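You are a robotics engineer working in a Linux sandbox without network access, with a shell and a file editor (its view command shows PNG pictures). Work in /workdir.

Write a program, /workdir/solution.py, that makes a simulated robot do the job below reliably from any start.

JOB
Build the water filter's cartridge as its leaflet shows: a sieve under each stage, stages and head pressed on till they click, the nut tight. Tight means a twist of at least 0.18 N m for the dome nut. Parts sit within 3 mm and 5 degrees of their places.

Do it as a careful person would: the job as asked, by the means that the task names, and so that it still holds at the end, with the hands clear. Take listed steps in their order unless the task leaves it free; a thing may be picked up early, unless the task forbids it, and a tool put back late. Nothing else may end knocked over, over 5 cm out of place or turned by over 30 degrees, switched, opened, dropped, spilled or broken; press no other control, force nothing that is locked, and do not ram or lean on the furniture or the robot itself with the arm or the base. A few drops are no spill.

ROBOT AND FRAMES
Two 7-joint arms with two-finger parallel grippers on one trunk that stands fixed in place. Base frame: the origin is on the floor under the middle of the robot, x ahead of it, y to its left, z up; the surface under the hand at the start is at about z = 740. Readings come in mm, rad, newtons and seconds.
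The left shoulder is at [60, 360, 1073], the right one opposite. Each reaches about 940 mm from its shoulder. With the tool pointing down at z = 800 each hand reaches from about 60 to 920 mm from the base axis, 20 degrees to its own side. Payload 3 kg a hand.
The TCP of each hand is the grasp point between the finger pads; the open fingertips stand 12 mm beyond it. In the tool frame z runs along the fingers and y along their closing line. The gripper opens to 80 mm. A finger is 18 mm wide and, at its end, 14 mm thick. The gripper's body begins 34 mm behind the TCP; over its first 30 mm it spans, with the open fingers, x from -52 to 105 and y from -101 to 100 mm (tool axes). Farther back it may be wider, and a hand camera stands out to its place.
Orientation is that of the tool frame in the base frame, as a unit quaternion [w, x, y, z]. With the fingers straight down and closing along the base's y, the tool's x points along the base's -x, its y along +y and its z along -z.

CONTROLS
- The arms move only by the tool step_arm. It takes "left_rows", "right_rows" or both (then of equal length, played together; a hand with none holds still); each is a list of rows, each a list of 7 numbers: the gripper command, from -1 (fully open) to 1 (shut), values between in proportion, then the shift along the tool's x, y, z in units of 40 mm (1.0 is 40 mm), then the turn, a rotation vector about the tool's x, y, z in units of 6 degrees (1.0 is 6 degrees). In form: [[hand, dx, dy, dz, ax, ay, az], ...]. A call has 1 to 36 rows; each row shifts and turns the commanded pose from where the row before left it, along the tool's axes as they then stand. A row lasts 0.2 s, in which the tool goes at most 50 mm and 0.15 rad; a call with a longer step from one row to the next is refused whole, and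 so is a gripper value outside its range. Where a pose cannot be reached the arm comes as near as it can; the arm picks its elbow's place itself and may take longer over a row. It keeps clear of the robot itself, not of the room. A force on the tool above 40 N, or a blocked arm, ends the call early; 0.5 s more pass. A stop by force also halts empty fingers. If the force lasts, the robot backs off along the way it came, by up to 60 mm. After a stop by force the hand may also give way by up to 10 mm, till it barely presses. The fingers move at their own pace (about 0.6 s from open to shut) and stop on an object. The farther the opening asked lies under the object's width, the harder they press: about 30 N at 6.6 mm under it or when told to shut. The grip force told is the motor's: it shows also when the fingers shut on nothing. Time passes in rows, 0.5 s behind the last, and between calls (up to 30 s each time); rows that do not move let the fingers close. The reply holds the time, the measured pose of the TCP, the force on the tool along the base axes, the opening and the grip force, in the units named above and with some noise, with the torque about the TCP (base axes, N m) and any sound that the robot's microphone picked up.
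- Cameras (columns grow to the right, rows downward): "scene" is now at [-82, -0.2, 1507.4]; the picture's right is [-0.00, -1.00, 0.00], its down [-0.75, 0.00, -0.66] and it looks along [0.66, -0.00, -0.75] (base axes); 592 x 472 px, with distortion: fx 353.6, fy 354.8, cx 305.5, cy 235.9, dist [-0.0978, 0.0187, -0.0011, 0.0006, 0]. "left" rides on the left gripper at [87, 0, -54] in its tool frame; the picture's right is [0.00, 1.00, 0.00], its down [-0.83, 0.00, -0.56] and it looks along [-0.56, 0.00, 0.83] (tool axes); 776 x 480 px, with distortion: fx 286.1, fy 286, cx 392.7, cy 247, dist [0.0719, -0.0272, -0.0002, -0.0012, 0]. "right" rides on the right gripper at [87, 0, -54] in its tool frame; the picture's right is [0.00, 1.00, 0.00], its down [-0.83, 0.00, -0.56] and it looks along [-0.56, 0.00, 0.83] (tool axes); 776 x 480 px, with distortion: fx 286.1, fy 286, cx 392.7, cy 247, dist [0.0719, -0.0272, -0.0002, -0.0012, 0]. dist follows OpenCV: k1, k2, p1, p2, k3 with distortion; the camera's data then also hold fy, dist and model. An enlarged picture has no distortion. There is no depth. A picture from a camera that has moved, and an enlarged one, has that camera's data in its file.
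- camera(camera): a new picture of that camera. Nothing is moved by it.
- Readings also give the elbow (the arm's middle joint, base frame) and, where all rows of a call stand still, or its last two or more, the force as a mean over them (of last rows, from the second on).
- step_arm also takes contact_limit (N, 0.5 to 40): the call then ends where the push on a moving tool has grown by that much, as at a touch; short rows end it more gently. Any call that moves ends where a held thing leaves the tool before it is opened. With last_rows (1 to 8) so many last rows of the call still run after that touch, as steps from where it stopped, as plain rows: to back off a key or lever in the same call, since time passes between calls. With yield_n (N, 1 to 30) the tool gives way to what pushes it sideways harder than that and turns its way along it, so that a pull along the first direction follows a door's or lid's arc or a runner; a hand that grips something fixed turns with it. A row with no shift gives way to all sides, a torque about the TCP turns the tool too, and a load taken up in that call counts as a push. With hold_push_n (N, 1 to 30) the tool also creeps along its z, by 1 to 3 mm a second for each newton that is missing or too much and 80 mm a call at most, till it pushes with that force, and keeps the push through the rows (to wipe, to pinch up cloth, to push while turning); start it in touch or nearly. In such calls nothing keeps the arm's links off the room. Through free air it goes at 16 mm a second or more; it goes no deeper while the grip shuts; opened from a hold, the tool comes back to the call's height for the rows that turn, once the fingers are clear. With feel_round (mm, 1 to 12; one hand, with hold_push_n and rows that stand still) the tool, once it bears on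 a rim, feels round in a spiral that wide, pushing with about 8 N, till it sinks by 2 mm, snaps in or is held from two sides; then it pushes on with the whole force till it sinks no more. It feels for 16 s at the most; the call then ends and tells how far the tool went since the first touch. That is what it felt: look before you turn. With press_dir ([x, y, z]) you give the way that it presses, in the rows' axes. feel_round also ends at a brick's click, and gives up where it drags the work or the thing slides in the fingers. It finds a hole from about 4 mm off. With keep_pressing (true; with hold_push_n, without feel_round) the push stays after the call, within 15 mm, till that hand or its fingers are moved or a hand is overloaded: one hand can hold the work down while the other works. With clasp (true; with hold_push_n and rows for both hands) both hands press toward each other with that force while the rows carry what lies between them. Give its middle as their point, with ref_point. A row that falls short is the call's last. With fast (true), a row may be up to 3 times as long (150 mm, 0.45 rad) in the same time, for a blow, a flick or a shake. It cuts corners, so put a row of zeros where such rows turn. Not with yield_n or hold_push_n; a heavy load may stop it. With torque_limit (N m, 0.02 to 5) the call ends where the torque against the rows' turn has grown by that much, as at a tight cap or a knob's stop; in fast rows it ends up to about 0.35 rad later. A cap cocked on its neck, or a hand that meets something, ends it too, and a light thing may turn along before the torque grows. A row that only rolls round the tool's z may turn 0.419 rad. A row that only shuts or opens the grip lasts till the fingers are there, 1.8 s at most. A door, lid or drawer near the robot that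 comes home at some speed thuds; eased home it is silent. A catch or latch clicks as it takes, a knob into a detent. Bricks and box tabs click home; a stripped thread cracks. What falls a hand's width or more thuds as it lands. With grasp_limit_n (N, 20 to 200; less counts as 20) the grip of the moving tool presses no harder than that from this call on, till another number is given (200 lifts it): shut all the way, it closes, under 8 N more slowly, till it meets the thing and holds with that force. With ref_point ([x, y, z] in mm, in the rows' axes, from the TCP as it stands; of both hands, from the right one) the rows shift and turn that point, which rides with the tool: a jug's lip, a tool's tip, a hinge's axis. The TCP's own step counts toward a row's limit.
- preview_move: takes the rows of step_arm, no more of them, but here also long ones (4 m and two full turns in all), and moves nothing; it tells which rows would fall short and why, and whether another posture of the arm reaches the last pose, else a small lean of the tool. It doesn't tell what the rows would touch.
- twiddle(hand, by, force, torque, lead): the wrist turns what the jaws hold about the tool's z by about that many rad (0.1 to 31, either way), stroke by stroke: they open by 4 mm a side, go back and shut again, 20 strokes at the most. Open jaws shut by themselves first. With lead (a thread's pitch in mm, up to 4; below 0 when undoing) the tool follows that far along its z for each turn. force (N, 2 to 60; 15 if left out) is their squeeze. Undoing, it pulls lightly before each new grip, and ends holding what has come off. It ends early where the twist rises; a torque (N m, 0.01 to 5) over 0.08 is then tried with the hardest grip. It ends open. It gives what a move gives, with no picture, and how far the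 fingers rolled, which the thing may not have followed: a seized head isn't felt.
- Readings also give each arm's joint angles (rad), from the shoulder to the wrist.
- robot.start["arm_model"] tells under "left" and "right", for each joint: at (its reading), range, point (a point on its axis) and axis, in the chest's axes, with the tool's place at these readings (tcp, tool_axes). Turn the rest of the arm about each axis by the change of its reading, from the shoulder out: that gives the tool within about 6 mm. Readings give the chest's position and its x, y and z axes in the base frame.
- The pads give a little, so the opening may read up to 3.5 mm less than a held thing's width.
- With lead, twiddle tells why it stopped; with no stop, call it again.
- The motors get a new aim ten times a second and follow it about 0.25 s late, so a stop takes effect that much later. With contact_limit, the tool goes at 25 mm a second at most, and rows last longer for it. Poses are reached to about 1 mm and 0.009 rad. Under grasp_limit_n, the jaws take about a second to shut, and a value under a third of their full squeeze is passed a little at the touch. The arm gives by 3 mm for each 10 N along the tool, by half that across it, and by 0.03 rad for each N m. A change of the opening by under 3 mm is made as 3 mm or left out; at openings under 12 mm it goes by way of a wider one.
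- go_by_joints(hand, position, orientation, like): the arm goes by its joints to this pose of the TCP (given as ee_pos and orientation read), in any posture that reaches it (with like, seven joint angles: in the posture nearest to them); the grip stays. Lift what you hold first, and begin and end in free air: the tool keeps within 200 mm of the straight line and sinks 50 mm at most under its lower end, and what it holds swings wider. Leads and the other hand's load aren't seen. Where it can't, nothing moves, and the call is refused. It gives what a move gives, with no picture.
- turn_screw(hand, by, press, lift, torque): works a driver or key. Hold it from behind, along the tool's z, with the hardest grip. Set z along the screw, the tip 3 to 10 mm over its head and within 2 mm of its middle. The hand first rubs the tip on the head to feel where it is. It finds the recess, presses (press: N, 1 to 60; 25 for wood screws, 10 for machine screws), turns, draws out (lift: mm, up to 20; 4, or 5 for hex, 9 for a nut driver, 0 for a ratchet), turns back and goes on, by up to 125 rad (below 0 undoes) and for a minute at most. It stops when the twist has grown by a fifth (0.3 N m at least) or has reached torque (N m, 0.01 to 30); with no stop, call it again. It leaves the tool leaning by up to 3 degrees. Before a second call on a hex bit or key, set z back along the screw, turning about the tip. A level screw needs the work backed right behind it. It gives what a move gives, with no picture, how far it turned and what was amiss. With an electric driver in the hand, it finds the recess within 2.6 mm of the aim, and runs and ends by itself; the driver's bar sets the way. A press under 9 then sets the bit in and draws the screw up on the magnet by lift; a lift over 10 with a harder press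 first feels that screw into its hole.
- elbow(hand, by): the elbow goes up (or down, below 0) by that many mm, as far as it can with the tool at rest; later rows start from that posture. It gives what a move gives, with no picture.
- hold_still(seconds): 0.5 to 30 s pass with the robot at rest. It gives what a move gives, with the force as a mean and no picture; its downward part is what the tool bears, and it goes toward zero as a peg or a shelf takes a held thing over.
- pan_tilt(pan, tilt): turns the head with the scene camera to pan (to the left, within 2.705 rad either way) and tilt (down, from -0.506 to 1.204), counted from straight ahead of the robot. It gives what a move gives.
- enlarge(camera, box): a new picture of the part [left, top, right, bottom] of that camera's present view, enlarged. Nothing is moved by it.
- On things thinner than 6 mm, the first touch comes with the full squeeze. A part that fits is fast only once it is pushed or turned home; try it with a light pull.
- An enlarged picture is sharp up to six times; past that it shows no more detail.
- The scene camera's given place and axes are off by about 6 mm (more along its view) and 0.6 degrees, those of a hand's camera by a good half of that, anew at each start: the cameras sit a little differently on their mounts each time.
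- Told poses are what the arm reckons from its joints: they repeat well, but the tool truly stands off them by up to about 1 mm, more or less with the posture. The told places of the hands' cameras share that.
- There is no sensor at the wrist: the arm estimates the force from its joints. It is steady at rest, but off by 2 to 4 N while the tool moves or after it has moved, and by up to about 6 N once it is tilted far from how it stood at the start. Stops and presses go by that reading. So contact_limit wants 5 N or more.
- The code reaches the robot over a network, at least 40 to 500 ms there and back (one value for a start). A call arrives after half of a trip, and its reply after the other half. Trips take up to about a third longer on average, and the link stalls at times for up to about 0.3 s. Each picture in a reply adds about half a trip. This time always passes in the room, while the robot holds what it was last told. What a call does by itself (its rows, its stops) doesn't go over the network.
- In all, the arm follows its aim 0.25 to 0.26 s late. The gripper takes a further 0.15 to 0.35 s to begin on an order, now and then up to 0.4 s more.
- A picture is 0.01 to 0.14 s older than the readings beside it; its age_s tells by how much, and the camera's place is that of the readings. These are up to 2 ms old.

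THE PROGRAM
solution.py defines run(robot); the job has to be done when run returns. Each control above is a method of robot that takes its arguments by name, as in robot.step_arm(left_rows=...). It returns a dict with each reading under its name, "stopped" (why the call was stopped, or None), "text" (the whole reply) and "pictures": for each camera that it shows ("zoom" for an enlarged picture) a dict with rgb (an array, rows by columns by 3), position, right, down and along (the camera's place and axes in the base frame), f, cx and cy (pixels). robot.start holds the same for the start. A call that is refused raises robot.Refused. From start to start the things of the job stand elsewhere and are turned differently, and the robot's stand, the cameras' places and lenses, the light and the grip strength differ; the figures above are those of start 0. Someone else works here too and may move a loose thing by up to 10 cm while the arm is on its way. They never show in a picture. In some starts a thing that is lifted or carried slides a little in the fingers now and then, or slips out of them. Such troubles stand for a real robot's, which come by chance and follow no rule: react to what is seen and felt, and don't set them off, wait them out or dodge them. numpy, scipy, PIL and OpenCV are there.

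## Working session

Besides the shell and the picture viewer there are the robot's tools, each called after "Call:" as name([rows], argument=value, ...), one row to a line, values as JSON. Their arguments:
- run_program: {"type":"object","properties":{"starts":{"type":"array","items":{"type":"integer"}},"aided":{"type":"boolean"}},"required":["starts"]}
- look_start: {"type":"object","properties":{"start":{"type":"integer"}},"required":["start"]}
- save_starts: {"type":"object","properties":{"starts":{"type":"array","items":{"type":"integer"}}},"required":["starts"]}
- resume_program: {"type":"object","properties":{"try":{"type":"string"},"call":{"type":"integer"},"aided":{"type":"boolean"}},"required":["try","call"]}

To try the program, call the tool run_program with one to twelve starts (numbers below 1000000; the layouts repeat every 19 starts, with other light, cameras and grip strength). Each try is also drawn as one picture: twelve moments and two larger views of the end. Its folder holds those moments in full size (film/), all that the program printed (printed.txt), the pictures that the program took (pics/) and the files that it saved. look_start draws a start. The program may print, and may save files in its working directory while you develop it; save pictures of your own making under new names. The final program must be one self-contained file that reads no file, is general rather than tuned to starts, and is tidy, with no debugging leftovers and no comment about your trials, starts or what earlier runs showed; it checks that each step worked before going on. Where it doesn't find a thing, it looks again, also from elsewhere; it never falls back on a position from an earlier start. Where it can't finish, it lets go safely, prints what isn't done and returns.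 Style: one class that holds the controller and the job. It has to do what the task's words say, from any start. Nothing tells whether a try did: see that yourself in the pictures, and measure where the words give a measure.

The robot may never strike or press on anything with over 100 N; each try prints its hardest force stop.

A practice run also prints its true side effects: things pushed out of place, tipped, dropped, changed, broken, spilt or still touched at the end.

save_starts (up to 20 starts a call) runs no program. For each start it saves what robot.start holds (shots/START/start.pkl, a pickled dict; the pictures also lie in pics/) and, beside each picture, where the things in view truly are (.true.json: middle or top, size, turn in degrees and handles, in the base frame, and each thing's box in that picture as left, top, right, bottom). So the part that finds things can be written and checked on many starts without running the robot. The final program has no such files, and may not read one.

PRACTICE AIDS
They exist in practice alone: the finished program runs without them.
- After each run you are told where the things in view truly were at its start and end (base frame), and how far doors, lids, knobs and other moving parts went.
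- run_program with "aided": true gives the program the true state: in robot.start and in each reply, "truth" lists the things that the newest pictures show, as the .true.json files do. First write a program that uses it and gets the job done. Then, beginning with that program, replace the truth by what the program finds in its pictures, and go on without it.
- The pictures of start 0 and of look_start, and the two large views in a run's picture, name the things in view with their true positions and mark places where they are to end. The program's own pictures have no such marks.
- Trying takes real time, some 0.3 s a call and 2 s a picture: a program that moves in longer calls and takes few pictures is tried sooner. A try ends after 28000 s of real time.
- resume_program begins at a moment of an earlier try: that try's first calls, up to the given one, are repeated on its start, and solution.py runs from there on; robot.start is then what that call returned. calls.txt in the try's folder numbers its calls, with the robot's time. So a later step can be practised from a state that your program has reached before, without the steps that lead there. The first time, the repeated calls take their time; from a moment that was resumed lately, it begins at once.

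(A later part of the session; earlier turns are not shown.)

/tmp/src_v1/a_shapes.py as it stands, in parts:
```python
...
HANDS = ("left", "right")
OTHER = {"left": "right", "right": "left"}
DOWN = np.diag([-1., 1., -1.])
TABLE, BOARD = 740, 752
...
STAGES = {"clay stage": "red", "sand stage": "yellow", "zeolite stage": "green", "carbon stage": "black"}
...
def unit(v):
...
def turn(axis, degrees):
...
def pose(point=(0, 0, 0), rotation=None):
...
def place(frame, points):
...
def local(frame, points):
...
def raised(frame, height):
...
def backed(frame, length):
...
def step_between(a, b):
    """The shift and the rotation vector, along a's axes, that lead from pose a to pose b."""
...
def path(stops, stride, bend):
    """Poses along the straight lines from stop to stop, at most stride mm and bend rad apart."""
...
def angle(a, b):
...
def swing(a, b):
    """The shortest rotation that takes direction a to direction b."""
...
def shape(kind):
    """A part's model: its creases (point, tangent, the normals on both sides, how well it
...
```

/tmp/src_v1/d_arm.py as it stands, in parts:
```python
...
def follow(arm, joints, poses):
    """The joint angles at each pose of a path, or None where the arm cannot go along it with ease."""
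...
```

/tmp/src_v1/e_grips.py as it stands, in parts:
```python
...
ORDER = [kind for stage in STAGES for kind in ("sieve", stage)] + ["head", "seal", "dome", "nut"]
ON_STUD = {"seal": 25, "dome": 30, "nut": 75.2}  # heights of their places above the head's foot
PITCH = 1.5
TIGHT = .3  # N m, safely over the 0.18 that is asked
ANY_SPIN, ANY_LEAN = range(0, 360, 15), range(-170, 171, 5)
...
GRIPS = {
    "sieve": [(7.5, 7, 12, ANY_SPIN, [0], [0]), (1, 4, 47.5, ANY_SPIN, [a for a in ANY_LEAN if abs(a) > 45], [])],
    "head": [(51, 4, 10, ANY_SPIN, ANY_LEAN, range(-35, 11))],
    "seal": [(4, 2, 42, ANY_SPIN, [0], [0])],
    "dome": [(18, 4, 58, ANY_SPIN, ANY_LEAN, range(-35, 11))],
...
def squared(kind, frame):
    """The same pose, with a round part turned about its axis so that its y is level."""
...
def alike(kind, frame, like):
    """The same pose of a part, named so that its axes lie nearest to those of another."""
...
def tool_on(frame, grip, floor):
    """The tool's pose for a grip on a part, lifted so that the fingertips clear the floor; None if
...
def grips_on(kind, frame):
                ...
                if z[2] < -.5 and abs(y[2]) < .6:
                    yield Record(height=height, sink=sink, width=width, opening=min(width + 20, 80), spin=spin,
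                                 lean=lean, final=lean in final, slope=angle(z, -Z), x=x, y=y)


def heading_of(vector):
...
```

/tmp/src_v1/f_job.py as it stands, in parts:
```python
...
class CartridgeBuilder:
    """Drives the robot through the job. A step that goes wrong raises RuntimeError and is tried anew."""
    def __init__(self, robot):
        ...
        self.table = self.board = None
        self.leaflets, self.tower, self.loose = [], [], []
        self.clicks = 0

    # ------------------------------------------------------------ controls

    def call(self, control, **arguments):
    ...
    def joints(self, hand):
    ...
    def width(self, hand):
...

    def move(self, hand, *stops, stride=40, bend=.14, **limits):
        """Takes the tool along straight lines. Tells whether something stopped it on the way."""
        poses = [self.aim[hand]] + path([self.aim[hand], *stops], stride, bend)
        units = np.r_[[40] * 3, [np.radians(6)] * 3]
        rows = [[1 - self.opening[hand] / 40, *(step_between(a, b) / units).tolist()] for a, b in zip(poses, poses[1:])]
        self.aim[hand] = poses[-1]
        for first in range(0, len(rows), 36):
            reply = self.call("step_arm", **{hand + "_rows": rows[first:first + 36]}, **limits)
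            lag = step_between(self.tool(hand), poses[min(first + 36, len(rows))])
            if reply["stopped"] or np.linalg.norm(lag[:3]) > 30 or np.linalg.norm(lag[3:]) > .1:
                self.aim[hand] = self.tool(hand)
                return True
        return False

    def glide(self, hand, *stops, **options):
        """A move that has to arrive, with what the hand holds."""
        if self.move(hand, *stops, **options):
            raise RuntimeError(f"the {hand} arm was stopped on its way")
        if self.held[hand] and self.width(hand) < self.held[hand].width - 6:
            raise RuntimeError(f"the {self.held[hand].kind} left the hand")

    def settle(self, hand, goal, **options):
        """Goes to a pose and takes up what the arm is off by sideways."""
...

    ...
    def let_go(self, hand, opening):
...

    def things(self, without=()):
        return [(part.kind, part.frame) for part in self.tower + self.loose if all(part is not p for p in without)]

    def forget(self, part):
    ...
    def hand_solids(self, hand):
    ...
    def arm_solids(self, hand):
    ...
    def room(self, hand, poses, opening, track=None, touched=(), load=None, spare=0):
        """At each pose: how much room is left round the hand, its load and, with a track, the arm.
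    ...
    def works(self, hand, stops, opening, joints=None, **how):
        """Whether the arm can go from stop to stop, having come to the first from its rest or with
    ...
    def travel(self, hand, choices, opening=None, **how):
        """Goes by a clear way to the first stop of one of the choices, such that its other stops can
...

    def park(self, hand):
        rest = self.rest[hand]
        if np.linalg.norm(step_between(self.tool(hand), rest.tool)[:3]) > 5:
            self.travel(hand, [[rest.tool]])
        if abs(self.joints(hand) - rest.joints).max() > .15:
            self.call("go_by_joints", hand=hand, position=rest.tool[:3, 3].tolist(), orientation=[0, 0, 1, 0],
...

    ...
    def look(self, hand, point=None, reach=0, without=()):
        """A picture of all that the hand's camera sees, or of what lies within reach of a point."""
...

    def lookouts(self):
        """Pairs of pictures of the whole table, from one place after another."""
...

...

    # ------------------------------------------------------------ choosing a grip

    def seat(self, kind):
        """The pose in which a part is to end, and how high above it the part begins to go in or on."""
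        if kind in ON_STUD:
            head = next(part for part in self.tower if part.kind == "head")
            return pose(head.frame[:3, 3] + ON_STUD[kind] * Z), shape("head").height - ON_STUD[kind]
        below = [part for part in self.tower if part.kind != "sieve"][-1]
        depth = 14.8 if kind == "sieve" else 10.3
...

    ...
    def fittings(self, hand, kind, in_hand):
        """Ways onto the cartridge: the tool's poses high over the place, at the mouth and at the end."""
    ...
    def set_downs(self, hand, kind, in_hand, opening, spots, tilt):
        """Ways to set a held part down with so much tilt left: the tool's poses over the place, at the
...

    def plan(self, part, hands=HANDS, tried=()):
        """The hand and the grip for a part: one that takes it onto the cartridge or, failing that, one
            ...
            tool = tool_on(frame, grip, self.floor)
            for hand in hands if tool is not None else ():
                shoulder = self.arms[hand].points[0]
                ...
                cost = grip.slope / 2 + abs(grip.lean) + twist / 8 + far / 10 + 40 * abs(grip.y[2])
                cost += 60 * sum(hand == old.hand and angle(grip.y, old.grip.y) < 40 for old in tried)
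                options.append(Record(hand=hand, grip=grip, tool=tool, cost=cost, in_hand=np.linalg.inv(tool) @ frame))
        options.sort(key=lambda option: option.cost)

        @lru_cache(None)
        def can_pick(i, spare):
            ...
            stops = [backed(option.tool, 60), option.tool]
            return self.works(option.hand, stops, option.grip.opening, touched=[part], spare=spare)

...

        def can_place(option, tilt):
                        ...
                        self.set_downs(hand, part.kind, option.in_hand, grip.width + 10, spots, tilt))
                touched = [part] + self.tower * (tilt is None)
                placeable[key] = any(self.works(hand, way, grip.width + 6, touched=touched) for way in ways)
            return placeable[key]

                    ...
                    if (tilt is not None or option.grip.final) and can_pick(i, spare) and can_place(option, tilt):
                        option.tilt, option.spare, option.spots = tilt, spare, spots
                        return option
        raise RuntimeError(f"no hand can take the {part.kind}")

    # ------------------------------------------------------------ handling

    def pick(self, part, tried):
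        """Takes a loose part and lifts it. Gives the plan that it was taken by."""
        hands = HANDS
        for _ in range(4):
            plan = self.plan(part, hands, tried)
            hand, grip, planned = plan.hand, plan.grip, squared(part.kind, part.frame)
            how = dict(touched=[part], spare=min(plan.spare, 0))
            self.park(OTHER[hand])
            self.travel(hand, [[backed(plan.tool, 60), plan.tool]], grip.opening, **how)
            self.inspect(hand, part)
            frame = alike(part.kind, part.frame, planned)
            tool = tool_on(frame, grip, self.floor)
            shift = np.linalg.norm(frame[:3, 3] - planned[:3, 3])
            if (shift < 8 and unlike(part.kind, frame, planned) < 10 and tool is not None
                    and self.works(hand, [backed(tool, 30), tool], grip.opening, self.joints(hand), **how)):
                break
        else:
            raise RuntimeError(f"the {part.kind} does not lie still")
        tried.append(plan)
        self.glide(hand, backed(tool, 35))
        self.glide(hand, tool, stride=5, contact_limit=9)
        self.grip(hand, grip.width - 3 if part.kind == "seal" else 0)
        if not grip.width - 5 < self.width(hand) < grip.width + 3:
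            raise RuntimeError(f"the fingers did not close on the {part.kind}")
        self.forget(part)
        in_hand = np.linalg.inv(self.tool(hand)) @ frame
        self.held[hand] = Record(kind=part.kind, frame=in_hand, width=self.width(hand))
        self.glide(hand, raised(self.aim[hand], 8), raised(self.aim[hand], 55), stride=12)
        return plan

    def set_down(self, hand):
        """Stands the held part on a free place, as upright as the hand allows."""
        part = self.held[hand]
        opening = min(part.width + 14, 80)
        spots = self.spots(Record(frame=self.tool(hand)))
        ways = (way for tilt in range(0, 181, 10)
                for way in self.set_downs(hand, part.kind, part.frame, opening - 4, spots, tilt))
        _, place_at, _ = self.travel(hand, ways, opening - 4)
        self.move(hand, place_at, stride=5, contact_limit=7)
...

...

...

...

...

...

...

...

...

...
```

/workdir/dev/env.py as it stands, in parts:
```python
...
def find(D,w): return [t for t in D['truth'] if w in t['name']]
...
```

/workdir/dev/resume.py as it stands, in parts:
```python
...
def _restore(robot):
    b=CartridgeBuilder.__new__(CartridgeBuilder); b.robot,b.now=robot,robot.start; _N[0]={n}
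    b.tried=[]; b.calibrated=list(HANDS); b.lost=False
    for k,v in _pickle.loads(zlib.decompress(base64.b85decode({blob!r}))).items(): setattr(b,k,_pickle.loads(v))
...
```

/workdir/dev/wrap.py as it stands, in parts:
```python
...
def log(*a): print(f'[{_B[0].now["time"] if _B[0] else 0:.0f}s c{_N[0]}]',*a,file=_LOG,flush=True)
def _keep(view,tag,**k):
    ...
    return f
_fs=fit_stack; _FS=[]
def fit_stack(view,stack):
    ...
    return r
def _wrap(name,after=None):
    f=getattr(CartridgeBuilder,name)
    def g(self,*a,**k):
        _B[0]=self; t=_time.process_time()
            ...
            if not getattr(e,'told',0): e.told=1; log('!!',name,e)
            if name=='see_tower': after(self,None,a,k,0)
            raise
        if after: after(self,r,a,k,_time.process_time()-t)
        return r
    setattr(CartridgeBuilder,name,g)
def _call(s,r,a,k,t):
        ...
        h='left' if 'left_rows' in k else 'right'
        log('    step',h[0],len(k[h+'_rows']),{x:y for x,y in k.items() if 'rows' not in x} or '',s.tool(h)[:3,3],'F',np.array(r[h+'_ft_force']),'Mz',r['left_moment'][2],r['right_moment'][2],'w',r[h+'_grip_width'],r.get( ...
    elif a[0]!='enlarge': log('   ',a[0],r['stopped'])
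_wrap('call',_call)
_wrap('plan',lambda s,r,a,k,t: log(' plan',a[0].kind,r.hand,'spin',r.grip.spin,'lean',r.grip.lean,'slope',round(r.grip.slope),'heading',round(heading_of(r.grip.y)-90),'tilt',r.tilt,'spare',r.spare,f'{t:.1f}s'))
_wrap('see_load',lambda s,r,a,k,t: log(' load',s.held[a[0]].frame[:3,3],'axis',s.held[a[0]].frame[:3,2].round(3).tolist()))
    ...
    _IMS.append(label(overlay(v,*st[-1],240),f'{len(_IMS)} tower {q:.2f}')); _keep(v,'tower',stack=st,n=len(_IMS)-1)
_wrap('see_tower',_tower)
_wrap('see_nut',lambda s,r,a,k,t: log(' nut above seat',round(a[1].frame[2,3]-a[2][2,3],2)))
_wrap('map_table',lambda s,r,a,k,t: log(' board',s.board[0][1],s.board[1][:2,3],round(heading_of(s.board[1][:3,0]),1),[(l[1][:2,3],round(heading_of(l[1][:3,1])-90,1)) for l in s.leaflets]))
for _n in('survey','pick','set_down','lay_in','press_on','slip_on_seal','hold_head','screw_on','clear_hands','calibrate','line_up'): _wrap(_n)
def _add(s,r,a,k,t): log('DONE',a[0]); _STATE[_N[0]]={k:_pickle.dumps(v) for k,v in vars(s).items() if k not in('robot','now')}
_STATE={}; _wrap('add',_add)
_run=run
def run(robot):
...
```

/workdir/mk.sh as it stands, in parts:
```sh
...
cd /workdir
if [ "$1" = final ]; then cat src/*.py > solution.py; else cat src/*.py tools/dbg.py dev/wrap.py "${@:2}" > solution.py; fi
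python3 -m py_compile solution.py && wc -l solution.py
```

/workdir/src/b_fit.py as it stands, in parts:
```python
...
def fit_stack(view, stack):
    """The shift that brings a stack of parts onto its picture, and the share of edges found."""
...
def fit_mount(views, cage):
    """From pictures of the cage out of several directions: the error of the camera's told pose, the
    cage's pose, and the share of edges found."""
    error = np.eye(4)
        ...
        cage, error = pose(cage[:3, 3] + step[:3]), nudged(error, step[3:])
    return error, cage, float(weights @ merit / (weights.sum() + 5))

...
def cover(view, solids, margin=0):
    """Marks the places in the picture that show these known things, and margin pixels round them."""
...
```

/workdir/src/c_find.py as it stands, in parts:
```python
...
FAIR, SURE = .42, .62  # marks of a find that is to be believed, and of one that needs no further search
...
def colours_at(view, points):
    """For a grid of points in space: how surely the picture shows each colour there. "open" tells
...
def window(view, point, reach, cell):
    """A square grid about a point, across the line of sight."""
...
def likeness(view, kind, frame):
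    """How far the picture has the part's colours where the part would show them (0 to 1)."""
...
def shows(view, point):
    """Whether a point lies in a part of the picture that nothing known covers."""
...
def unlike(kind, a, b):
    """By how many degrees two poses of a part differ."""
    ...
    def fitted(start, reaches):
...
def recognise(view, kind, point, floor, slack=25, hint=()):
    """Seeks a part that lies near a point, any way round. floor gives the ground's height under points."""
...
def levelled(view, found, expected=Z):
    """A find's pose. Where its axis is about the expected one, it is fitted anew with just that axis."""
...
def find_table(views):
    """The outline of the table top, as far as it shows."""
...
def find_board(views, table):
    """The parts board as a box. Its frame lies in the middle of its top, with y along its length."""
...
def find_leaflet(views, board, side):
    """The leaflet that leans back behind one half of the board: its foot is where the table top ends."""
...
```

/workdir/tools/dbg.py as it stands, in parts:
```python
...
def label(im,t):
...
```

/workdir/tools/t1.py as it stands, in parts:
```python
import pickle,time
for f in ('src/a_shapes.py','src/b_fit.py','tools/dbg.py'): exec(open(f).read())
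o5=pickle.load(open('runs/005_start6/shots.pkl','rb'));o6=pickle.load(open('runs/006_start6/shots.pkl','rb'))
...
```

```bash
cd /workdir && python3 - <<'EOF'
s=open('src/f_job.py').read()
def rep(a,b):
    global s
    assert s.count(a)==1,(s.count(a),a)
    s=s.replace(a,b)
def section(a,b,new):
    global s
    i=s.index(a); j=s.index(b,i) if b else len(s)
    s=s[:i]+new+s[j:]

rep('''        self.leaflets, self.tower, self.loose = [], [], []
        self.clicks = 0
''','''        self.leaflets, self.tower, self.loose = [], [], []
        self.tower_lost = True
        self.tried = []
        self.clicks = 0
''')
section('    def move(self','    def glide(','''    def move(self, hand, *stops, stride=40, bend=.14, **limits):
        """Takes the tool along straight lines. Tells whether something stopped it on the way."""
        poses = [self.aim[hand]] + path([self.aim[hand], *stops], stride, bend)
        units = np.r_[[40] * 3, [np.radians(6)] * 3]
        rows = [[1 - self.opening[hand] / 40, *(step_between(a, b) / units).tolist()] for a, b in zip(poses, poses[1:])]
        for first in range(0, len(rows), 36):
            stopped = self.call("step_arm", **{hand + "_rows": rows[first:first + 36]}, **limits)["stopped"]
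            tool, self.aim[hand] = self.tool(hand), poses[min(first + 36, len(rows))]
            lag = step_between(tool, self.aim[hand])
            if stopped and "row's line" in stopped:
                way = unit((poses[-1] - poses[0])[:3, 3])
                self.aim[hand] = pose(way * (way @ (tool - self.aim[hand])[:3, 3])) @ self.aim[hand]
                return True
            if stopped or np.linalg.norm(lag[:3]) > 30 or np.linalg.norm(lag[3:]) > .1:
                self.aim[hand] = tool
                return True
        return False

''')
section('    def glide(','    def settle(','''    def holds(self, hand):
        return bool(self.held[hand]) and self.width(hand) > self.held[hand].width - 5

    def glide(self, hand, *stops, **options):
        """A move that has to arrive, with what the hand holds."""
        stopped = self.move(hand, *stops, **options)
        if self.held[hand] and not self.holds(hand):
            raise RuntimeError(f"the {self.held[hand].kind} left the hand")
        if stopped and np.linalg.norm((self.tool(hand) - stops[-1])[:3, 3]) > 3:
            raise RuntimeError(f"the {hand} arm was stopped on its way")

''')
rep('''    def park(self, hand):
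        rest = self.rest[hand]
        if np.linalg.norm(step_between(self.tool(hand), rest.tool)[:3]) > 5:
            self.travel(hand, [[rest.tool]])
''','''    def at_rest(self, hand):
        return np.linalg.norm((self.tool(hand) - self.rest[hand].tool)[:3, 3]) < 15

    def park(self, hand):
        rest = self.rest[hand]
        if not self.at_rest(hand):
            self.travel(hand, [[rest.tool]])
''')
section('    def lookouts(self):','    # ------------------------------------------------------------ choosing a grip','''    def overview(self, without):
        """A wide picture from each hand."""
        views = [self.look(hand, without=without) for hand in HANDS]
        for view in views:
            cover(view, self.arm_solids(OTHER[view.hand]) + self.hand_solids(view.hand)[:7])
        return views

    def lookouts(self, without):
        """Overviews of the table from one place after another."""
        middle = self.board[1][1, 3] if self.board else -30
        for x, y, lean in ((600, 240, 20), (690, 170, 20), (480, 330, 15), (640, 400, 5)):
            for hand, arm in self.arms.items():
                spots = [np.array([x - back, middle + arm.side * (y + back), 1150]) for back in range(0, 150, 20)]
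                self.travel(hand, ([pose(spot, turn(Y, lean) @ DOWN)] for spot in spots), 80)
            yield self.overview(without)

    def map_table(self, views):
        self.table = find_table(views)
        self.board = find_board(views, self.table)
        self.leaflets = [find_leaflet(views, self.board, side) for side in (1, -1)]
        for view in views:
            cover(view, self.leaflets)

    def find_tower(self):
        """Finds the cage with what is built on it. Gives each hand's picture of it from afar."""
        for views in self.lookouts(self.tower + self.loose):
            self.map_table(views)
            for _ in range(3):
                _, point, wide = strongest_spot(views, self.table, "purple", 35)
                cage = recognise(self.look(wide.hand, point, 105, self.tower + self.loose), "cage", point, self.floor)
                foot = cage.frame[:3, 3] * (1, 1, 0) + BOARD * Z
                self.tower = self.tower or [Record(kind="cage", frame=pose(foot))]
                self.shift_tower(foot - self.tower[0].frame[:3, 3])
                if cage.mark > FAIR * .7 and self.fit_tower(wide.hand):
                    return {hand: self.look(hand, foot + 50 * Z, 85, self.tower) for hand in HANDS}
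                cover(wide, [(45, pose(point))])
        raise RuntimeError("the cage is not in sight")

    def calibrate(self, hand, far_view):
        """Learns how the hand's camera really sits, from pictures of the cage in all parts of its view."""
        top, views = place(self.tower[0].frame, 55 * Z), [far_view]
        bearing = self.bearing(hand, top)
        for heading, seen_at in ((-70, (20, -80, 135)), (0, (0, 0, 105)), (70, (20, 80, 135))):
            rotations = [turn(Z, bearing) @ turn(Y, lean) @ turn(Z, heading) @ DOWN for lean in (0, -15, -30, -45)]
            self.travel(hand, ([pose(top, rotation) @ pose(np.negative(seen_at))] for rotation in rotations), 80)
            views.append(self.look(hand, top, 78, self.tower))
        error, cage, share = fit_mount(views, pose(top * (1, 1, 0) + BOARD * Z))
        if share < .5:
            raise RuntimeError(f"the {hand} camera's pictures of the cage do not agree")
        self.mount[hand], self.tower[0].frame = error, cage

    def missing(self):
        kinds = ["cage"] + ORDER
        for part in self.tower + self.loose:
            kinds.remove(part.kind)
        return kinds

    def hunt(self, views, colour, size, kinds):
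        """Enlarges one patch of a colour after another, till the missing parts of these kinds are found."""
        misses = 0
        while misses < 5 and (wanted := [kind for kind in kinds if kind in self.missing()]):
            amount, point, wide = strongest_spot(views, self.table, colour, size)
            if amount < .04:
                return
            view, finds = self.look(wide.hand, point, max(shape(kind).reach for kind in wanted) + 25), []
            seen = colours_at(view, window(view, point, 40, 2).points)
            for kind in sorted(wanted, key=lambda kind: -seen[STAGES.get(kind, "white")].sum()):
                finds.append(recognise(view, kind, point, self.floor))
                if finds[-1].mark > SURE:
                    break
            best = max(finds, key=lambda find: find.mark)
            if best.mark > FAIR:
                self.loose.append(best)
                for view in views:
                    cover(view, [(best.kind, best.frame)], 3)
            else:
                misses += 1
                cover(wide, [(int(size + 14), pose(point))])

    def drop_gone(self, views):
        """Forgets the loose parts that are no longer where they were."""
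        for part in self.loose:
            seeing = [view for view in views if shows(view, place(part.frame, shape(part.kind).middle))]
            if seeing and max(likeness(view, part.kind, part.frame) for view in seeing) < .35:
                self.forget(part)

    def survey(self, needed):
        """Finds the parts that are missing, from further places till the needed ones are among them."""
        for views in self.lookouts(self.loose):
            self.drop_gone(views)
            for view in views:
                cover(view, self.things(), 3)
            self.hunt(views, "purple", 15, [*STAGES, "head"])
            self.hunt(views, "blue", 9, ["seal"])
            self.hunt(views, "white", 12, ["sieve", "dome"])
            self.hunt(views, "white", 7, ["nut"])
            if all(needed.count(kind) <= sum(part.kind == kind for part in self.loose) for kind in needed):
                break
        for hand in HANDS:
            self.park(hand)

    def inspect(self, hand, part):
        """Measures a loose part from close by till it shows twice in one place, or else forgets it."""
        model = shape(part.kind)
        for _ in range(5):
            middle = place(part.frame, model.middle)
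            view = self.look(hand, middle, model.reach + 14, [part] + self.tower)
            found = recognise(view, part.kind, middle, self.support(part), 14, [part.frame])
            if found.mark < FAIR:
                break
            part.frame = levelled(view, found)
            if np.linalg.norm(place(part.frame, model.middle) - middle) < 4:
                return
        self.forget(part)
        raise RuntimeError(f"the {part.kind} is not where it was")

    def see_load(self, hand):
        """Measures how the part sits in the fingers, where it may have slid or swung."""
        part, tool = self.held[hand], self.tool(hand)
        model, expected = shape(part.kind), tool @ part.frame
        view = self.look(hand, place(expected, model.middle), model.reach + 12)
        view.known[:] = 0
        cover(view, view.blockers)
        if part.kind == "seal":  # the rubber is squashed along the picture's width
            view.frame = view.frame @ np.diag([1 - self.now[hand + "_grasp_force"] / 295, 1, 1, 1])
        axis = unit(part.frame[:3, 2] * (1, 0, 1))
        centred = pose(part.frame[:3, 3] * (1, 0, 1), np.stack([np.cross(Y, axis), Y, axis], 1))
        guesses = [tool @ pose([x, 0, z], turn(Y, swung)) @ centred for swung in (0, -14, 14, -30, 30, -48, 48)
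                   for z in (0, 5, -5, 10) for x in (0, -5, 5)]

        def belief(frame):
            return np.exp(-.5 * (max(abs(local(tool, frame[:3, 3])[1]) - 1.5, 0) / 2) ** 2)

        found = confirm(view, part.kind, guesses, "X", belief)
        if found.mark < .35:
            raise RuntimeError(f"the {part.kind} does not show in the hand")
        part.frame = np.linalg.inv(tool) @ levelled(view, found, expected[:3, 2])

    def shift_tower(self, shift):
        for part in self.tower:
            part.frame = pose(shift) @ part.frame

    def fit_tower(self, hand):
        """Measures where the cartridge stands, by its topmost parts. Tells whether they showed there."""
        top = [part for part in self.tower if part.kind not in ("sieve", "seal", "nut")][-2:]
        middle = place(top[-1].frame, shape(top[-1].kind).middle + 10 * Z)
        view = self.look(hand, middle, shape(top[-1].kind).reach + 14, self.tower)
        if self.held[hand]:
            view.blockers.append((self.held[hand].kind, self.load_pose(hand)))
        finds = []
        for start in [0 * X] + [3 * turn(Z, heading) @ X for heading in range(0, 360, 60)]:
            shift, share = fit_stack(view, [(part.kind, pose(start) @ part.frame) for part in top])
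            finds.append((share, start + shift))
        share, shift = max(finds, key=lambda find: find[0])
        self.tower_lost = share < .5
        if not self.tower_lost:
            self.shift_tower(shift)
        return not self.tower_lost

    def see_tower(self, hand):
        if not self.fit_tower(hand):
            raise RuntimeError("the cartridge is not where it was")

''')
rep('''    def things(self, without=()):''','''    def on_tower(self, part):
        return np.linalg.norm((part.frame - self.tower[0].frame)[:2, 3]) < 55

    def support(self, part):
        """The height of what a part lies on, as a function like floor."""
        lowest = place(part.frame, shape(part.kind).hull)[:, 2].min()
        return (lambda points: lowest) if self.on_tower(part) else self.floor

    def things(self, without=()):''')
rep('''    def seat(self, kind):''','''    def fitted(self, kind):
        return next(part for part in self.tower if part.kind == kind)

    def seat(self, kind):''')
rep('''            head = next(part for part in self.tower if part.kind == "head")
            return pose(head.frame[:3, 3] + ON_STUD[kind] * Z), shape("head").height - ON_STUD[kind]
''','''            return pose(self.fitted("head").frame[:3, 3] + ON_STUD[kind] * Z), shape("head").height - ON_STUD[kind]
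''')
rep("def plan(self, part, hands=HANDS, tried=()):","def plan(self, part):")
rep("for hand in hands if tool is not None else ():","for hand in HANDS if tool is not None else ():")
rep("for old in tried)","for old in self.tried)")
rep("option.grip.opening, touched=[part], spare=spare)","option.grip.opening, touched=touched, spare=spare)")
rep('''        options.sort(key=lambda option: option.cost)
''','''        options.sort(key=lambda option: option.cost)
        touched = [part] + self.tower * int(self.on_tower(part))
''')
rep('''                touched = [part] + self.tower * (tilt is None)
                placeable[key] = any(self.works(hand, way, grip.width + 6, touched=touched) for way in ways)
''','''                near = [part] + self.tower * (tilt is None)
                placeable[key] = any(self.works(hand, way, grip.width + 6, touched=near) for way in ways)
''')
rep('''                        option.tilt, option.spare, option.spots = tilt, spare, spots
                        return option
''','''                        option.tilt, option.how = tilt, dict(touched=touched, spare=min(spare, 0))
                        return option
        self.forget(part)
''')
section('    # ------------------------------------------------------------ handling',None,'''    # ------------------------------------------------------------ handling

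    def pick(self, part):
        """Takes a loose part and lifts it. Gives the plan that it was taken by."""
        for _ in range(4):
            plan = self.plan(part)
            hand, grip, planned = plan.hand, plan.grip, squared(part.kind, part.frame)
            self.park(OTHER[hand])
            self.travel(hand, [[backed(plan.tool, 60), plan.tool]], grip.opening, **plan.how)
            self.inspect(hand, part)
            frame = alike(part.kind, part.frame, planned)
            tool = tool_on(frame, grip, self.floor)
            shift = np.linalg.norm(frame[:3, 3] - planned[:3, 3])
            if (shift < 8 and unlike(part.kind, frame, planned) < 10 and tool is not None
                    and self.works(hand, [backed(tool, 30), tool], grip.opening, self.joints(hand), **plan.how)):
                break
        else:
            raise RuntimeError(f"the {part.kind} does not lie still")
        self.tried.append(plan)
        self.glide(hand, backed(tool, 35))
        self.glide(hand, tool, stride=5, contact_limit=9)
        self.grip(hand, 0)
        if not grip.width - 5.5 < self.width(hand) < grip.width + 3:
            raise RuntimeError(f"the fingers did not close on the {part.kind}")
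        self.forget(part)
        self.held[hand] = Record(kind=part.kind, frame=np.linalg.inv(self.tool(hand)) @ frame, width=self.width(hand))
        self.glide(hand, raised(self.aim[hand], 8), raised(self.aim[hand], 55), stride=12)
        return plan

    def set_down(self, hand):
        """Stands the held part on a free place, as upright as the hand allows."""
        part = self.held[hand]
        opening = min(part.width + 14, 80)
        spots = self.spots(Record(frame=self.tool(hand)))
        ways = (way for tilt in range(0, 181, 10)
                for way in self.set_downs(hand, part.kind, part.frame, opening - 4, spots, tilt))
        _, place_at, _ = self.travel(hand, ways, opening - 4)
        self.move(hand, place_at, stride=5, contact_limit=7)
        frame = self.load_pose(hand)
        self.let_go(hand, opening)
        self.glide(hand, backed(self.aim[hand], 60), stride=15)
        part.frame = pose(frame[:3, 3], swing(frame[:3, 2], Z) @ frame[:3, :3])
        self.loose.append(part)
        self.inspect(hand, part)

    def fetch(self, kind):
        """Gets a part into a hand that can take it onto the cartridge. Gives that hand."""
        for _ in range(5):
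            self.drop_gone(self.overview(self.loose))
            if self.missing():
                self.survey([kind])
            parts = [part for part in self.loose if part.kind == kind]
            if not parts:
                raise RuntimeError(f"the {kind} is not in sight")
            plan = self.pick(min(parts, key=lambda part: np.linalg.norm((part.frame - self.tower[0].frame)[:2, 3])))
            if plan.tilt is None:
                return plan.hand
            self.set_down(plan.hand)
            self.tried.pop()
            self.park(plan.hand)
        raise RuntimeError(f"the {kind} does not stand up")

    def load_pose(self, hand):
        return self.tool(hand) @ self.held[hand].frame

    def sink(self, hand, depth, force, stride=2):
        """Goes straight down by depth mm, or till the push has grown by force."""
        self.move(hand, raised(self.aim[hand], -depth), stride=stride, contact_limit=force)

    def line_up(self, hand):
        """Brings the held part upright and just over the mouth of its place. Gives the place."""
        part = self.held[hand]
        for _ in range(2):
            self.travel(hand, self.fittings(hand, part.kind, part.frame), touched=self.tower)
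            if part.kind == "nut":
                self.hold_head(OTHER[hand])
            self.see_tower(hand)
            self.see_load(hand)
            if angle(self.load_pose(hand)[:3, 2], Z) < 6:
                break
        (seat, depth), now = self.seat(part.kind), self.load_pose(hand)
        goal = pose(seat[:3, 3] + (depth + 2.5) * Z, swing(now[:3, 2], Z) @ now[:3, :3]) @ np.linalg.inv(part.frame)
        self.glide(hand, raised(goal, 12), stride=15)
        self.settle(hand, goal, stride=3, contact_limit=7)
        return seat

    def above(self, hand, seat):
        """How high the held part still is above its place."""
        return self.load_pose(hand)[2, 3] - seat[2, 3]

    def enter(self, hand, force, down_to, within):
        """Lowers the held part toward a height over its place, till it meets a force. It has to get
        within so many mm of the place. Gives the place."""
        for _ in range(3):
            seat, over = self.line_up(hand), self.aim[hand]
            self.sink(hand, self.above(hand, seat) - down_to, force)
            if self.holds(hand) and self.above(hand, seat) < within:
                return seat
            self.glide(hand, raised(over, 20), stride=10)
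        raise RuntimeError(f"the {self.held[hand].kind} does not go in")

    def is_seated(self, hand, kind):
        """Looks whether a part sits in its place."""
        model, (seat, _) = shape(kind), self.seat(kind)
        view = self.look(hand, place(seat, model.middle), model.reach + 12, self.tower)
        view.blockers += [(part.kind, part.frame) for part in self.tower if part.kind != kind][-1:]
        found = confirm(view, kind, [seat] + [pose(2 * way) @ seat for way in (X, -X, Y, -Y)])
        frame = levelled(view, found)
        miss = frame[:3, 3] - seat[:3, 3]
        return found.mark > .35 and max(np.hypot(*miss[:2]), abs(miss[2])) < 2.8 and angle(frame[:3, 2], Z) < 4.5

    def hover(self, heights, attitudes=(0, 25, -25, 50, -50)):
        """Brings the nearer hand, empty, to one of these heights over the cartridge. Gives that hand."""
        foot = self.tower[0].frame[:3, 3] * (1, 1, 0)
        hand = min(HANDS, key=lambda hand: np.linalg.norm(foot - self.arms[hand].points[0]))
        rotations = [turn(Z, self.bearing(hand, foot) + heading) @ DOWN for heading in attitudes]
        self.travel(hand, ([pose(foot + z * Z, rotation)] for z in heights for rotation in rotations), 60)
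        self.see_tower(hand)
        return hand

    def check_top(self, kind):
        """Looks whether a part that got lost has come to lie on the cartridge. Tells whether it is fitted."""
        model, (seat, depth) = shape(kind), self.seat(kind)
        hand = self.hover([seat[2, 3] + max(depth + 30, model.height + 40) + more for more in (0, 30)])
        seat, _ = self.seat(kind)
        if kind in ("sieve", "dome", "seal") and self.is_seated(hand, kind):
            self.tower.append(Record(kind=kind, frame=seat))
            return True
        finds = []
        for guess in (seat, raised(seat, depth)):
            middle, floor = place(guess, model.middle), self.support(Record(kind=kind, frame=guess))
            view = self.look(hand, middle, model.reach + 25, self.tower)
            finds.append(recognise(view, kind, middle, floor, 20, [guess]))
        best = max(finds, key=lambda find: find.mark)
        if best.mark > FAIR and self.on_tower(best):
            self.loose.append(best)
        self.park(hand)
        return False

    def hold_head(self, hand):
        """Takes the head's cap from the side, so that it cannot turn with the nut."""
        if self.opening[hand] == 0:
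            return
        cap = place(self.fitted("head").frame, 17 * Z)
        bearing = self.bearing(hand, cap)
        holds = (pose(cap, turn(Z, bearing + self.arms[hand].side * offset) @ turn(Y, lean) @ DOWN)
                 for lean in (-88, -75) for offset in (-30, -45, -15, -60, 0, -75, 15, 30))
        _, hold = self.travel(hand, ([backed(hold, 75), hold] for hold in holds), 80, touched=self.tower)
        self.see_tower(hand)
        hold[:3, 3] = place(self.fitted("head").frame, 17 * Z)
        self.glide(hand, backed(hold, 50))
        self.settle(hand, hold, stride=5, contact_limit=9)
        self.grip(hand, 0)
        if not 52 < self.width(hand) < 61:
            raise RuntimeError("the fingers did not close on the head")

    def twist(self, hand):
        """The torque that the hand puts on the nut, as both arms feel it. Only its changes can be trusted."""
        return (self.now[hand + "_moment"][2] - self.now[OTHER[hand] + "_moment"][2]) / 2

    def turn_nut(self, hand, degrees, bend):
        """Turns the gripped nut down its thread, or till the torque has grown. Tells whether it has."""
        axis = self.seat("nut")[0][:3, 3]
        stops = [pose(axis - PITCH * a / 360 * Z, turn(Z, -a)) @ pose(-axis) @ self.aim[hand]
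                 for a in np.linspace(0, degrees, int(np.radians(degrees) / bend) + 2)[1:]]
        return self.move(hand, *stops, bend=bend, torque_limit=TIGHT + .05)

    def see_nut(self, hand):
        """Measures how far down the stud the nut is, and how its wings stand."""
        nut, (seat, depth) = self.fitted("nut"), self.seat("nut")
        view = self.look(hand, place(nut.frame, 10 * Z), 34, self.tower)
        foot = np.r_[seat[:2, 3], nut.frame[2, 3]]
        guesses = [pose(foot + z * Z, turn(Z, lag) @ nut.frame[:3, :3])
                   for z in (0, -2, 2) for lag in (0, 20, 40, -20, 60, 80, 100, 120, 140)]
        found = confirm(view, "nut", guesses, "xXY")
        if found.mark < .35 or np.linalg.norm((found.frame - seat)[:2, 3]) > 3:
            raise RuntimeError("the nut does not show on the stud")
        nut.frame = pose(np.r_[foot[:2], found.frame[2, 3]], found.frame[:3, :3])
        return nut.frame[2, 3] - seat[2, 3]

    # ------------------------------------------------------------ the steps

    def get_bearings(self):
        far_views = self.find_tower()
        for hand in HANDS:
            self.park(OTHER[hand])
            self.calibrate(hand, far_views[hand])
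        self.park(HANDS[-1])
        self.map_table(next(self.lookouts(self.loose)))
        self.survey(ORDER)

    def lay_in(self, kind):
        """Lays a sieve into the top socket, or the dome over the stud."""
        hand = self.fetch(kind)
        seat = self.enter(hand, 7, -3, 3)
        self.let_go(hand, 18 if kind == "sieve" else 78)
        self.glide(hand, raised(self.aim[hand], 55), stride=12)
        if not self.is_seated(hand, kind):
            raise RuntimeError(f"the {kind} does not sit in its place")
        self.tower.append(Record(kind=kind, frame=seat))

    def press_on(self, kind):
        """Presses a stage or the head into the top socket till it clicks."""
        hand, clicks = self.fetch(kind), self.clicks
        seat = self.enter(hand, 9, -4, 5)
        for force in (26, 32, 36):
            if self.clicks == clicks:
                self.sink(hand, 30, force, 1.5)
        if self.clicks == clicks:
            raise RuntimeError(f"the {kind} did not click")
        self.tower.append(Record(kind=kind, frame=seat))
        self.let_go(hand, min(self.width(hand) + 24, 80))

    def slip_on(self, kind):
        """Pushes the seal as far down the stud as the hand can go."""
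        hand = self.fetch(kind)
        seat = self.enter(hand, 14, 46, 52)
        self.sink(hand, self.above(hand, seat) - 22, 22, 3)
        self.tower.append(Record(kind=kind, frame=raised(seat, self.above(hand, seat))))
        self.let_go(hand, 60)

    def push_home(self):
        """Pushes the seal down to the head, with a fingertip on each side of the stud."""
        hand = self.hover([self.seat("seal")[0][2, 3] + height for height in (100, 130)])
        seat, _ = self.seat("seal")
        corner, bearing = pose([-7, 0, -10]), self.bearing(hand, seat[:3, 3])
        pushes = (pose(seat[:3, 3] + 7 * Z, turn(Z, bearing + offset) @ turn(Y, -50) @ DOWN) @ corner
                  for offset in sorted(range(-120, 121, 20), key=abs))
        start, _ = self.travel(hand, ([raised(push, 70), raised(push, 3)] for push in pushes), 18, touched=self.tower)
        self.settle(hand, start)
        self.sink(hand, 85, 20, 3)
        self.glide(hand, raised(self.aim[hand], 35), stride=10)
        if not self.is_seated(hand, "seal"):
            raise RuntimeError("the seal does not lie on the head")
        self.fitted("seal").frame = seat

    def start_nut(self, kind):
        """Sets the nut on the stud and turns it till the thread holds it against a light pull."""
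        hand = self.fetch(kind)
        for _ in range(3):
            self.line_up(hand)
            self.sink(hand, 6.5, 6, 1)
            self.turn_nut(hand, 180, .25)
            before = self.tool(hand)[2, 3]
            level = raised(self.aim[hand], before - self.aim[hand][2, 3])
            self.move(hand, raised(level, 4.5), stride=1.5)
            if self.holds(hand) and self.tool(hand)[2, 3] - before < 2.2:
                self.move(hand, level)
                self.tower.append(Record(kind=kind, frame=self.load_pose(hand), hand=hand))
                return self.let_go(hand, 52)
            self.glide(hand, raised(self.aim[hand], 25), stride=10)
        raise RuntimeError("the nut does not take the thread")

    def tighten(self):
        """Runs the nut down by half turns, till its torque is felt to end when the fingers open."""
        nut = self.fitted("nut")
        hand, tight = nut.hand, False
        if self.at_rest(hand):
            self.travel(hand, self.fittings(hand, "nut", pose(13.5 * Z, DOWN)), 52, touched=self.tower)
            self.see_tower(hand)
        self.hold_head(OTHER[hand])
        for _ in range(24):
            left = self.see_nut(hand)
            if tight and left < 1.5:
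                return
            self.regrip_nut(hand)
            slack, start = self.twist(hand), heading_of(self.tool(hand)[:3, 0])
            stopped = self.turn_nut(hand, 180, .12 if left < 2.5 else .3)
            for _ in range(30):
                turned = (start - heading_of(self.tool(hand)[:3, 0]) + 90) % 360 - 90
                if not stopped or turned > 174 or self.twist(hand) - slack > TIGHT:
                    break
                self.turn_nut(hand, 6, .12)
            nut.frame[:3, :3] = turn(Z, heading_of(self.tool(hand)[:3, 0]))
            twist = self.twist(hand)
            self.grip(hand, 52)
            tight = twist - self.twist(hand) > TIGHT - .06
        raise RuntimeError("the nut does not get tight")

    def regrip_nut(self, hand):
        """Turns the open hand back and takes the nut by its hub, with room for half a turn."""
        nut, now = self.fitted("nut").frame, self.aim[hand]
        hub = pose(nut[:3, 3] + 13.5 * Z, now[:3, :3])
        ahead = (heading_of(nut[:3, 0]) - heading_of(now[:3, 0])) % 180

        def turned(*angles):
            return [pose(hub[:3, 3], turn(Z, a + heading_of(now[:3, 0]) + 180) @ DOWN) for a in angles]

        for back in sorted((ahead - 180, ahead, ahead + 180), key=lambda back: abs(back - 180)):
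            stops = turned(0, back / 2, back)
            track = follow(self.arms[hand], self.joints(hand), path([now, *stops, *turned(back - 90, back - 180)], 30, .2))
            if track:
                self.glide(hand, *stops, bend=.3)
                self.grip(hand, 0)
                if not 15 < self.width(hand) < 22:
                    raise RuntimeError("the fingers did not close on the nut")
                return
        raise RuntimeError("the wrist cannot turn the nut")

    # ------------------------------------------------------------ the whole job

    def clear_hands(self):
        """Sets down what the hands still hold, and takes them away from the work."""
        for hand in sorted(HANDS, key=lambda hand: self.tool(hand)[2, 2]):
            if self.holds(hand):
                self.move(hand, raised(self.aim[hand], 25), stride=10)
                self.set_down(hand)
            elif not self.at_rest(hand):
                if self.opening[hand] == 0:
                    self.let_go(hand, min(self.width(hand) + 22, 80))
                self.draw_back(hand)
            self.park(hand)

    def draw_back(self, hand):
        """Draws the fingers out from around a part, the way that leaves them most room."""
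        tool = self.tool(hand)
        if self.room(hand, [tool], self.width(hand))[0] < 25:
            ends = [backed(tool, 60), raised(tool, 60)]
            end = max(ends, key=lambda end: self.room(hand, path([tool, end], 5, 1), self.width(hand)).clip(None, 4).sum())
            self.move(hand, pose((end - tool)[:3, 3]) @ self.aim[hand], stride=15)

    def persist(self, step, *kind):
        """Does a step, and after a setback takes stock and tries again. Tells whether it got done."""
        self.tried, count = [], len(self.tower)
        for attempt in range(8):
            try:
                if attempt or step != self.tighten:
                    self.clear_hands()
                if self.tower_lost and step != self.get_bearings:
                    self.find_tower()
                    self.clear_hands()
                if kind and (len(self.tower) > count or attempt and kind[0] in self.missing() and self.check_top(*kind)):
                    return True
                step(*kind)
                return True
            except (RuntimeError, self.robot.Refused) as setback:
                print(f"Setback: {setback}.")
        return False

    def build(self):
        ways = {"sieve": self.lay_in, "dome": self.lay_in, "seal": self.slip_on, "nut": self.start_nut}
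        steps = [("finding the parts", self.get_bearings)]
        for kind in ORDER:
            steps.append((f"fitting the {kind}", ways.get(kind, self.press_on), kind))
            steps += {"seal": [("pushing the seal home", self.push_home)],
                      "nut": [("tightening the nut", self.tighten)]}.get(kind, [])
        steps = steps[self.skip:]
        while steps and self.persist(*steps[0][1:]):
            del steps[0]
        if not self.persist(self.clear_hands):
            steps.append(("clearing the hands",))
        print("Not done: " + ", ".join(step[0] for step in steps) if steps else "The cartridge is built.")

    skip = 0


def run(robot):
    CartridgeBuilder(robot).build()
''')
open('src/f_job.py','w').write(s)

s=open('src/b_fit.py').read()
rep('''    cage's pose, and the share of edges found."""''','''    cage's pose, and the least share of edges found in a picture."""''')
rep('''    return error, cage, float(weights @ merit / (weights.sum() + 5))''','''    return error, cage, min(weights @ merit / (weights.sum() + 5) for _, _, weights, merit in rows)''')
open('src/b_fit.py','w').write(s)
s=open('src/e_grips.py').read()
rep('"seal": [(4, 2, 42,','"seal": [(4, 2, 39,')
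rep('opening=min(width + 20, 80)','opening=min(width + 22, 80)')
rep('"sieve": [(7.5, 7, 12,','"sieve": [(8, 7, 11,')
rep('TIGHT = .3 ','TIGHT = .32 ')
open('src/e_grips.py','w').write(s)

s=open('dev/wrap.py').read()
rep("_fs=fit_stack;","""_cf=confirm
def confirm(view,kind,guesses,*a):
    f=_cf(view,kind,guesses,*a); who=[x.name for x in _tb.extract_stack() if x.name not in('confirm','g')][-1]
    log(f'  conf#{len(_IMS)} {who} {kind} mark {f.mark:.2f} at',f.frame[:3,3],'tilt',round(angle(f.frame[:3,2],Z),1),'vs guess',f.frame[:3,3]-guesses[0][:3,3],round(unlike(kind,f.frame,guesses[0])))
    _IMS.append(label(overlay(view,kind,f.frame,240),f'{len(_IMS)} {who}\\n{kind} {f.mark:.2f}')); _keep(view,who,kind=kind,frame=f.frame,guess=guesses[0],n=len(_IMS)-1)
    return f
_fs=fit_stack;""")
rep("            if name=='see_tower': after(self,None,a,k,0)\n","")
rep("_wrap('see_tower',_tower)","_wrap('fit_tower',_tower)")
rep("'tilt',r.tilt,'spare',r.spare,","'tilt',r.tilt,'spare',r.how['spare'],")
rep("round(a[1].frame[2,3]-a[2][2,3],2)","round(r,2)")
rep("'w',r[h+'_grip_width'],","'w',r[h+'_grip_width'],round(r[h+'_grasp_force']),")
rep("(r['stopped'] or '')[:110]","(r['stopped'] or '').replace('the force on the tool changed by as much as was asked','touch').split(';')[0][:130]")
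section("for _n in(","_run=run","""for _n in('survey','pick','set_down','lay_in','press_on','slip_on','push_home','start_nut','tighten','check_top','find_tower','calibrate'): _wrap(_n)
_wrap('forget',lambda s,r,a,k,t: _tb.extract_stack()[-3].name=='drop_gone' and log('!gone',a[0].kind,a[0].frame[:3,3]))
def _add(s,r,a,k,t):
    log('DONE' if r else 'FAILED',a[0].__name__,*a[1:]); _K[0]+=1
    _STATE[_N[0]]={k:_pickle.dumps(v) for k,v in {**vars(s),'skip':_K[0]}.items() if k not in('robot','now','tried')}
_STATE={}; _K=[0]; _wrap('persist',_add)
""")
rep("def _wrap(name,after=None):\n    f=getattr(CartridgeBuilder,name)\n","import functools as _ft\ndef _wrap(name,after=None):\n    f=getattr(CartridgeBuilder,name)\n")
rep("    setattr(CartridgeBuilder,name,g)","    g.__name__=name; setattr(CartridgeBuilder,name,g)")
open('dev/wrap.py','w').write(s)
s=open('dev/resume.py').read()
rep("b.tried=[]; b.calibrated=list(HANDS); b.lost=False","b.tried=[]; b.tower_lost=False; b.skip=10")
rep("    _B[0]=b\n","    _B[0]=b; _K[0]=b.skip\n")
open('dev/resume.py','w').write(s)
EOF
python3 dev/resume.py 013_start20 263 && ./mk.sh dev /tmp/res.py
```

```text
{73: 2, 91: 3, 110: 4, 131: 5, 149: 6, 170: 7, 225: 8, 246: 9, 263: 10}
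1733 solution.py
```

Call:
resume_program(try="013_start20", call=263)

```text
start 20: the program ran to its end; ended at 624 s after 48 calls; force stops 0; side effects: none; picture: runs/015_start20/film.png
truly, at the start (base frame, mm): sieve disc middle [669.0, 40.0, 758.0], turned -95.0 degrees; sieve disc middle [671.0, 125.0, 758.0], turned -95.0 degrees; sieve disc middle [549.0, 99.0, 758.0], turned -109.0 degrees; sieve disc middle [617.0, 197.0, 758.0], turned -169.0 degrees; rubber seal middle [567.0, -212.0, 762.0], turned -95.0 degrees; ceramic dome middle [743.0, -238.0, 774.0], turned 90.0 degrees; clay bead stage middle [668.0, -459.0, 763.0], turned -131.0 degrees; sand stage middle [785.0, -110.0, 775.0], turned -171.0 degrees; zeolite stage middle [766.0, -348.0, 775.0], turned -173.0 degrees; carbon stage middle [743.0, 196.0, 775.0], turned -59.0 degrees; cartridge head middle [652.0, -210.0, 793.0], turned -95.0 degrees; dome nut middle [747.0, -454.0, 750.0], turned 163.0 degrees; mineral stone cage middle [663.0, -85.0, 784.0], turned -95.0 degrees; filter cartridge leaflet middle [921.0, -333.0, 873.0], turned -94.0 degrees; filter parts board middle [663.0, -85.0, 750.0], turned -95.0 degrees
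truly, at the end (base frame, mm): rubber seal middle [660.0, -84.0, 998.0], turned -87.0 degrees; ceramic dome middle [743.0, -238.0, 774.0], turned 90.0 degrees; clay bead stage middle [661.0, -84.0, 829.0], turned -91.0 degrees; sand stage middle [661.0, -84.0, 864.0], turned -174.0 degrees; zeolite stage middle [661.0, -84.0, 899.0], turned -148.0 degrees; carbon stage middle [661.0, -84.0, 934.0], turned -80.0 degrees; cartridge head middle [661.0, -84.0, 988.0], turned -113.0 degrees; dome nut middle [747.0, -454.0, 750.0], turned 163.0 degrees
Setback: there is no clear way for the right arm.
Setback: there is no clear way for the right arm.
Setback: there is no clear way for the right arm.
Setback: there is no clear way for the right arm.
Setback: there is no clear way for the right arm.
Setback: there is no clear way for the right arm.
Setback: there is no clear way for the right arm.
Setback: there is no clear way for the right arm.
Not done: pushing the seal home, fitting the dome, fitting the nut, tightening the nut
```

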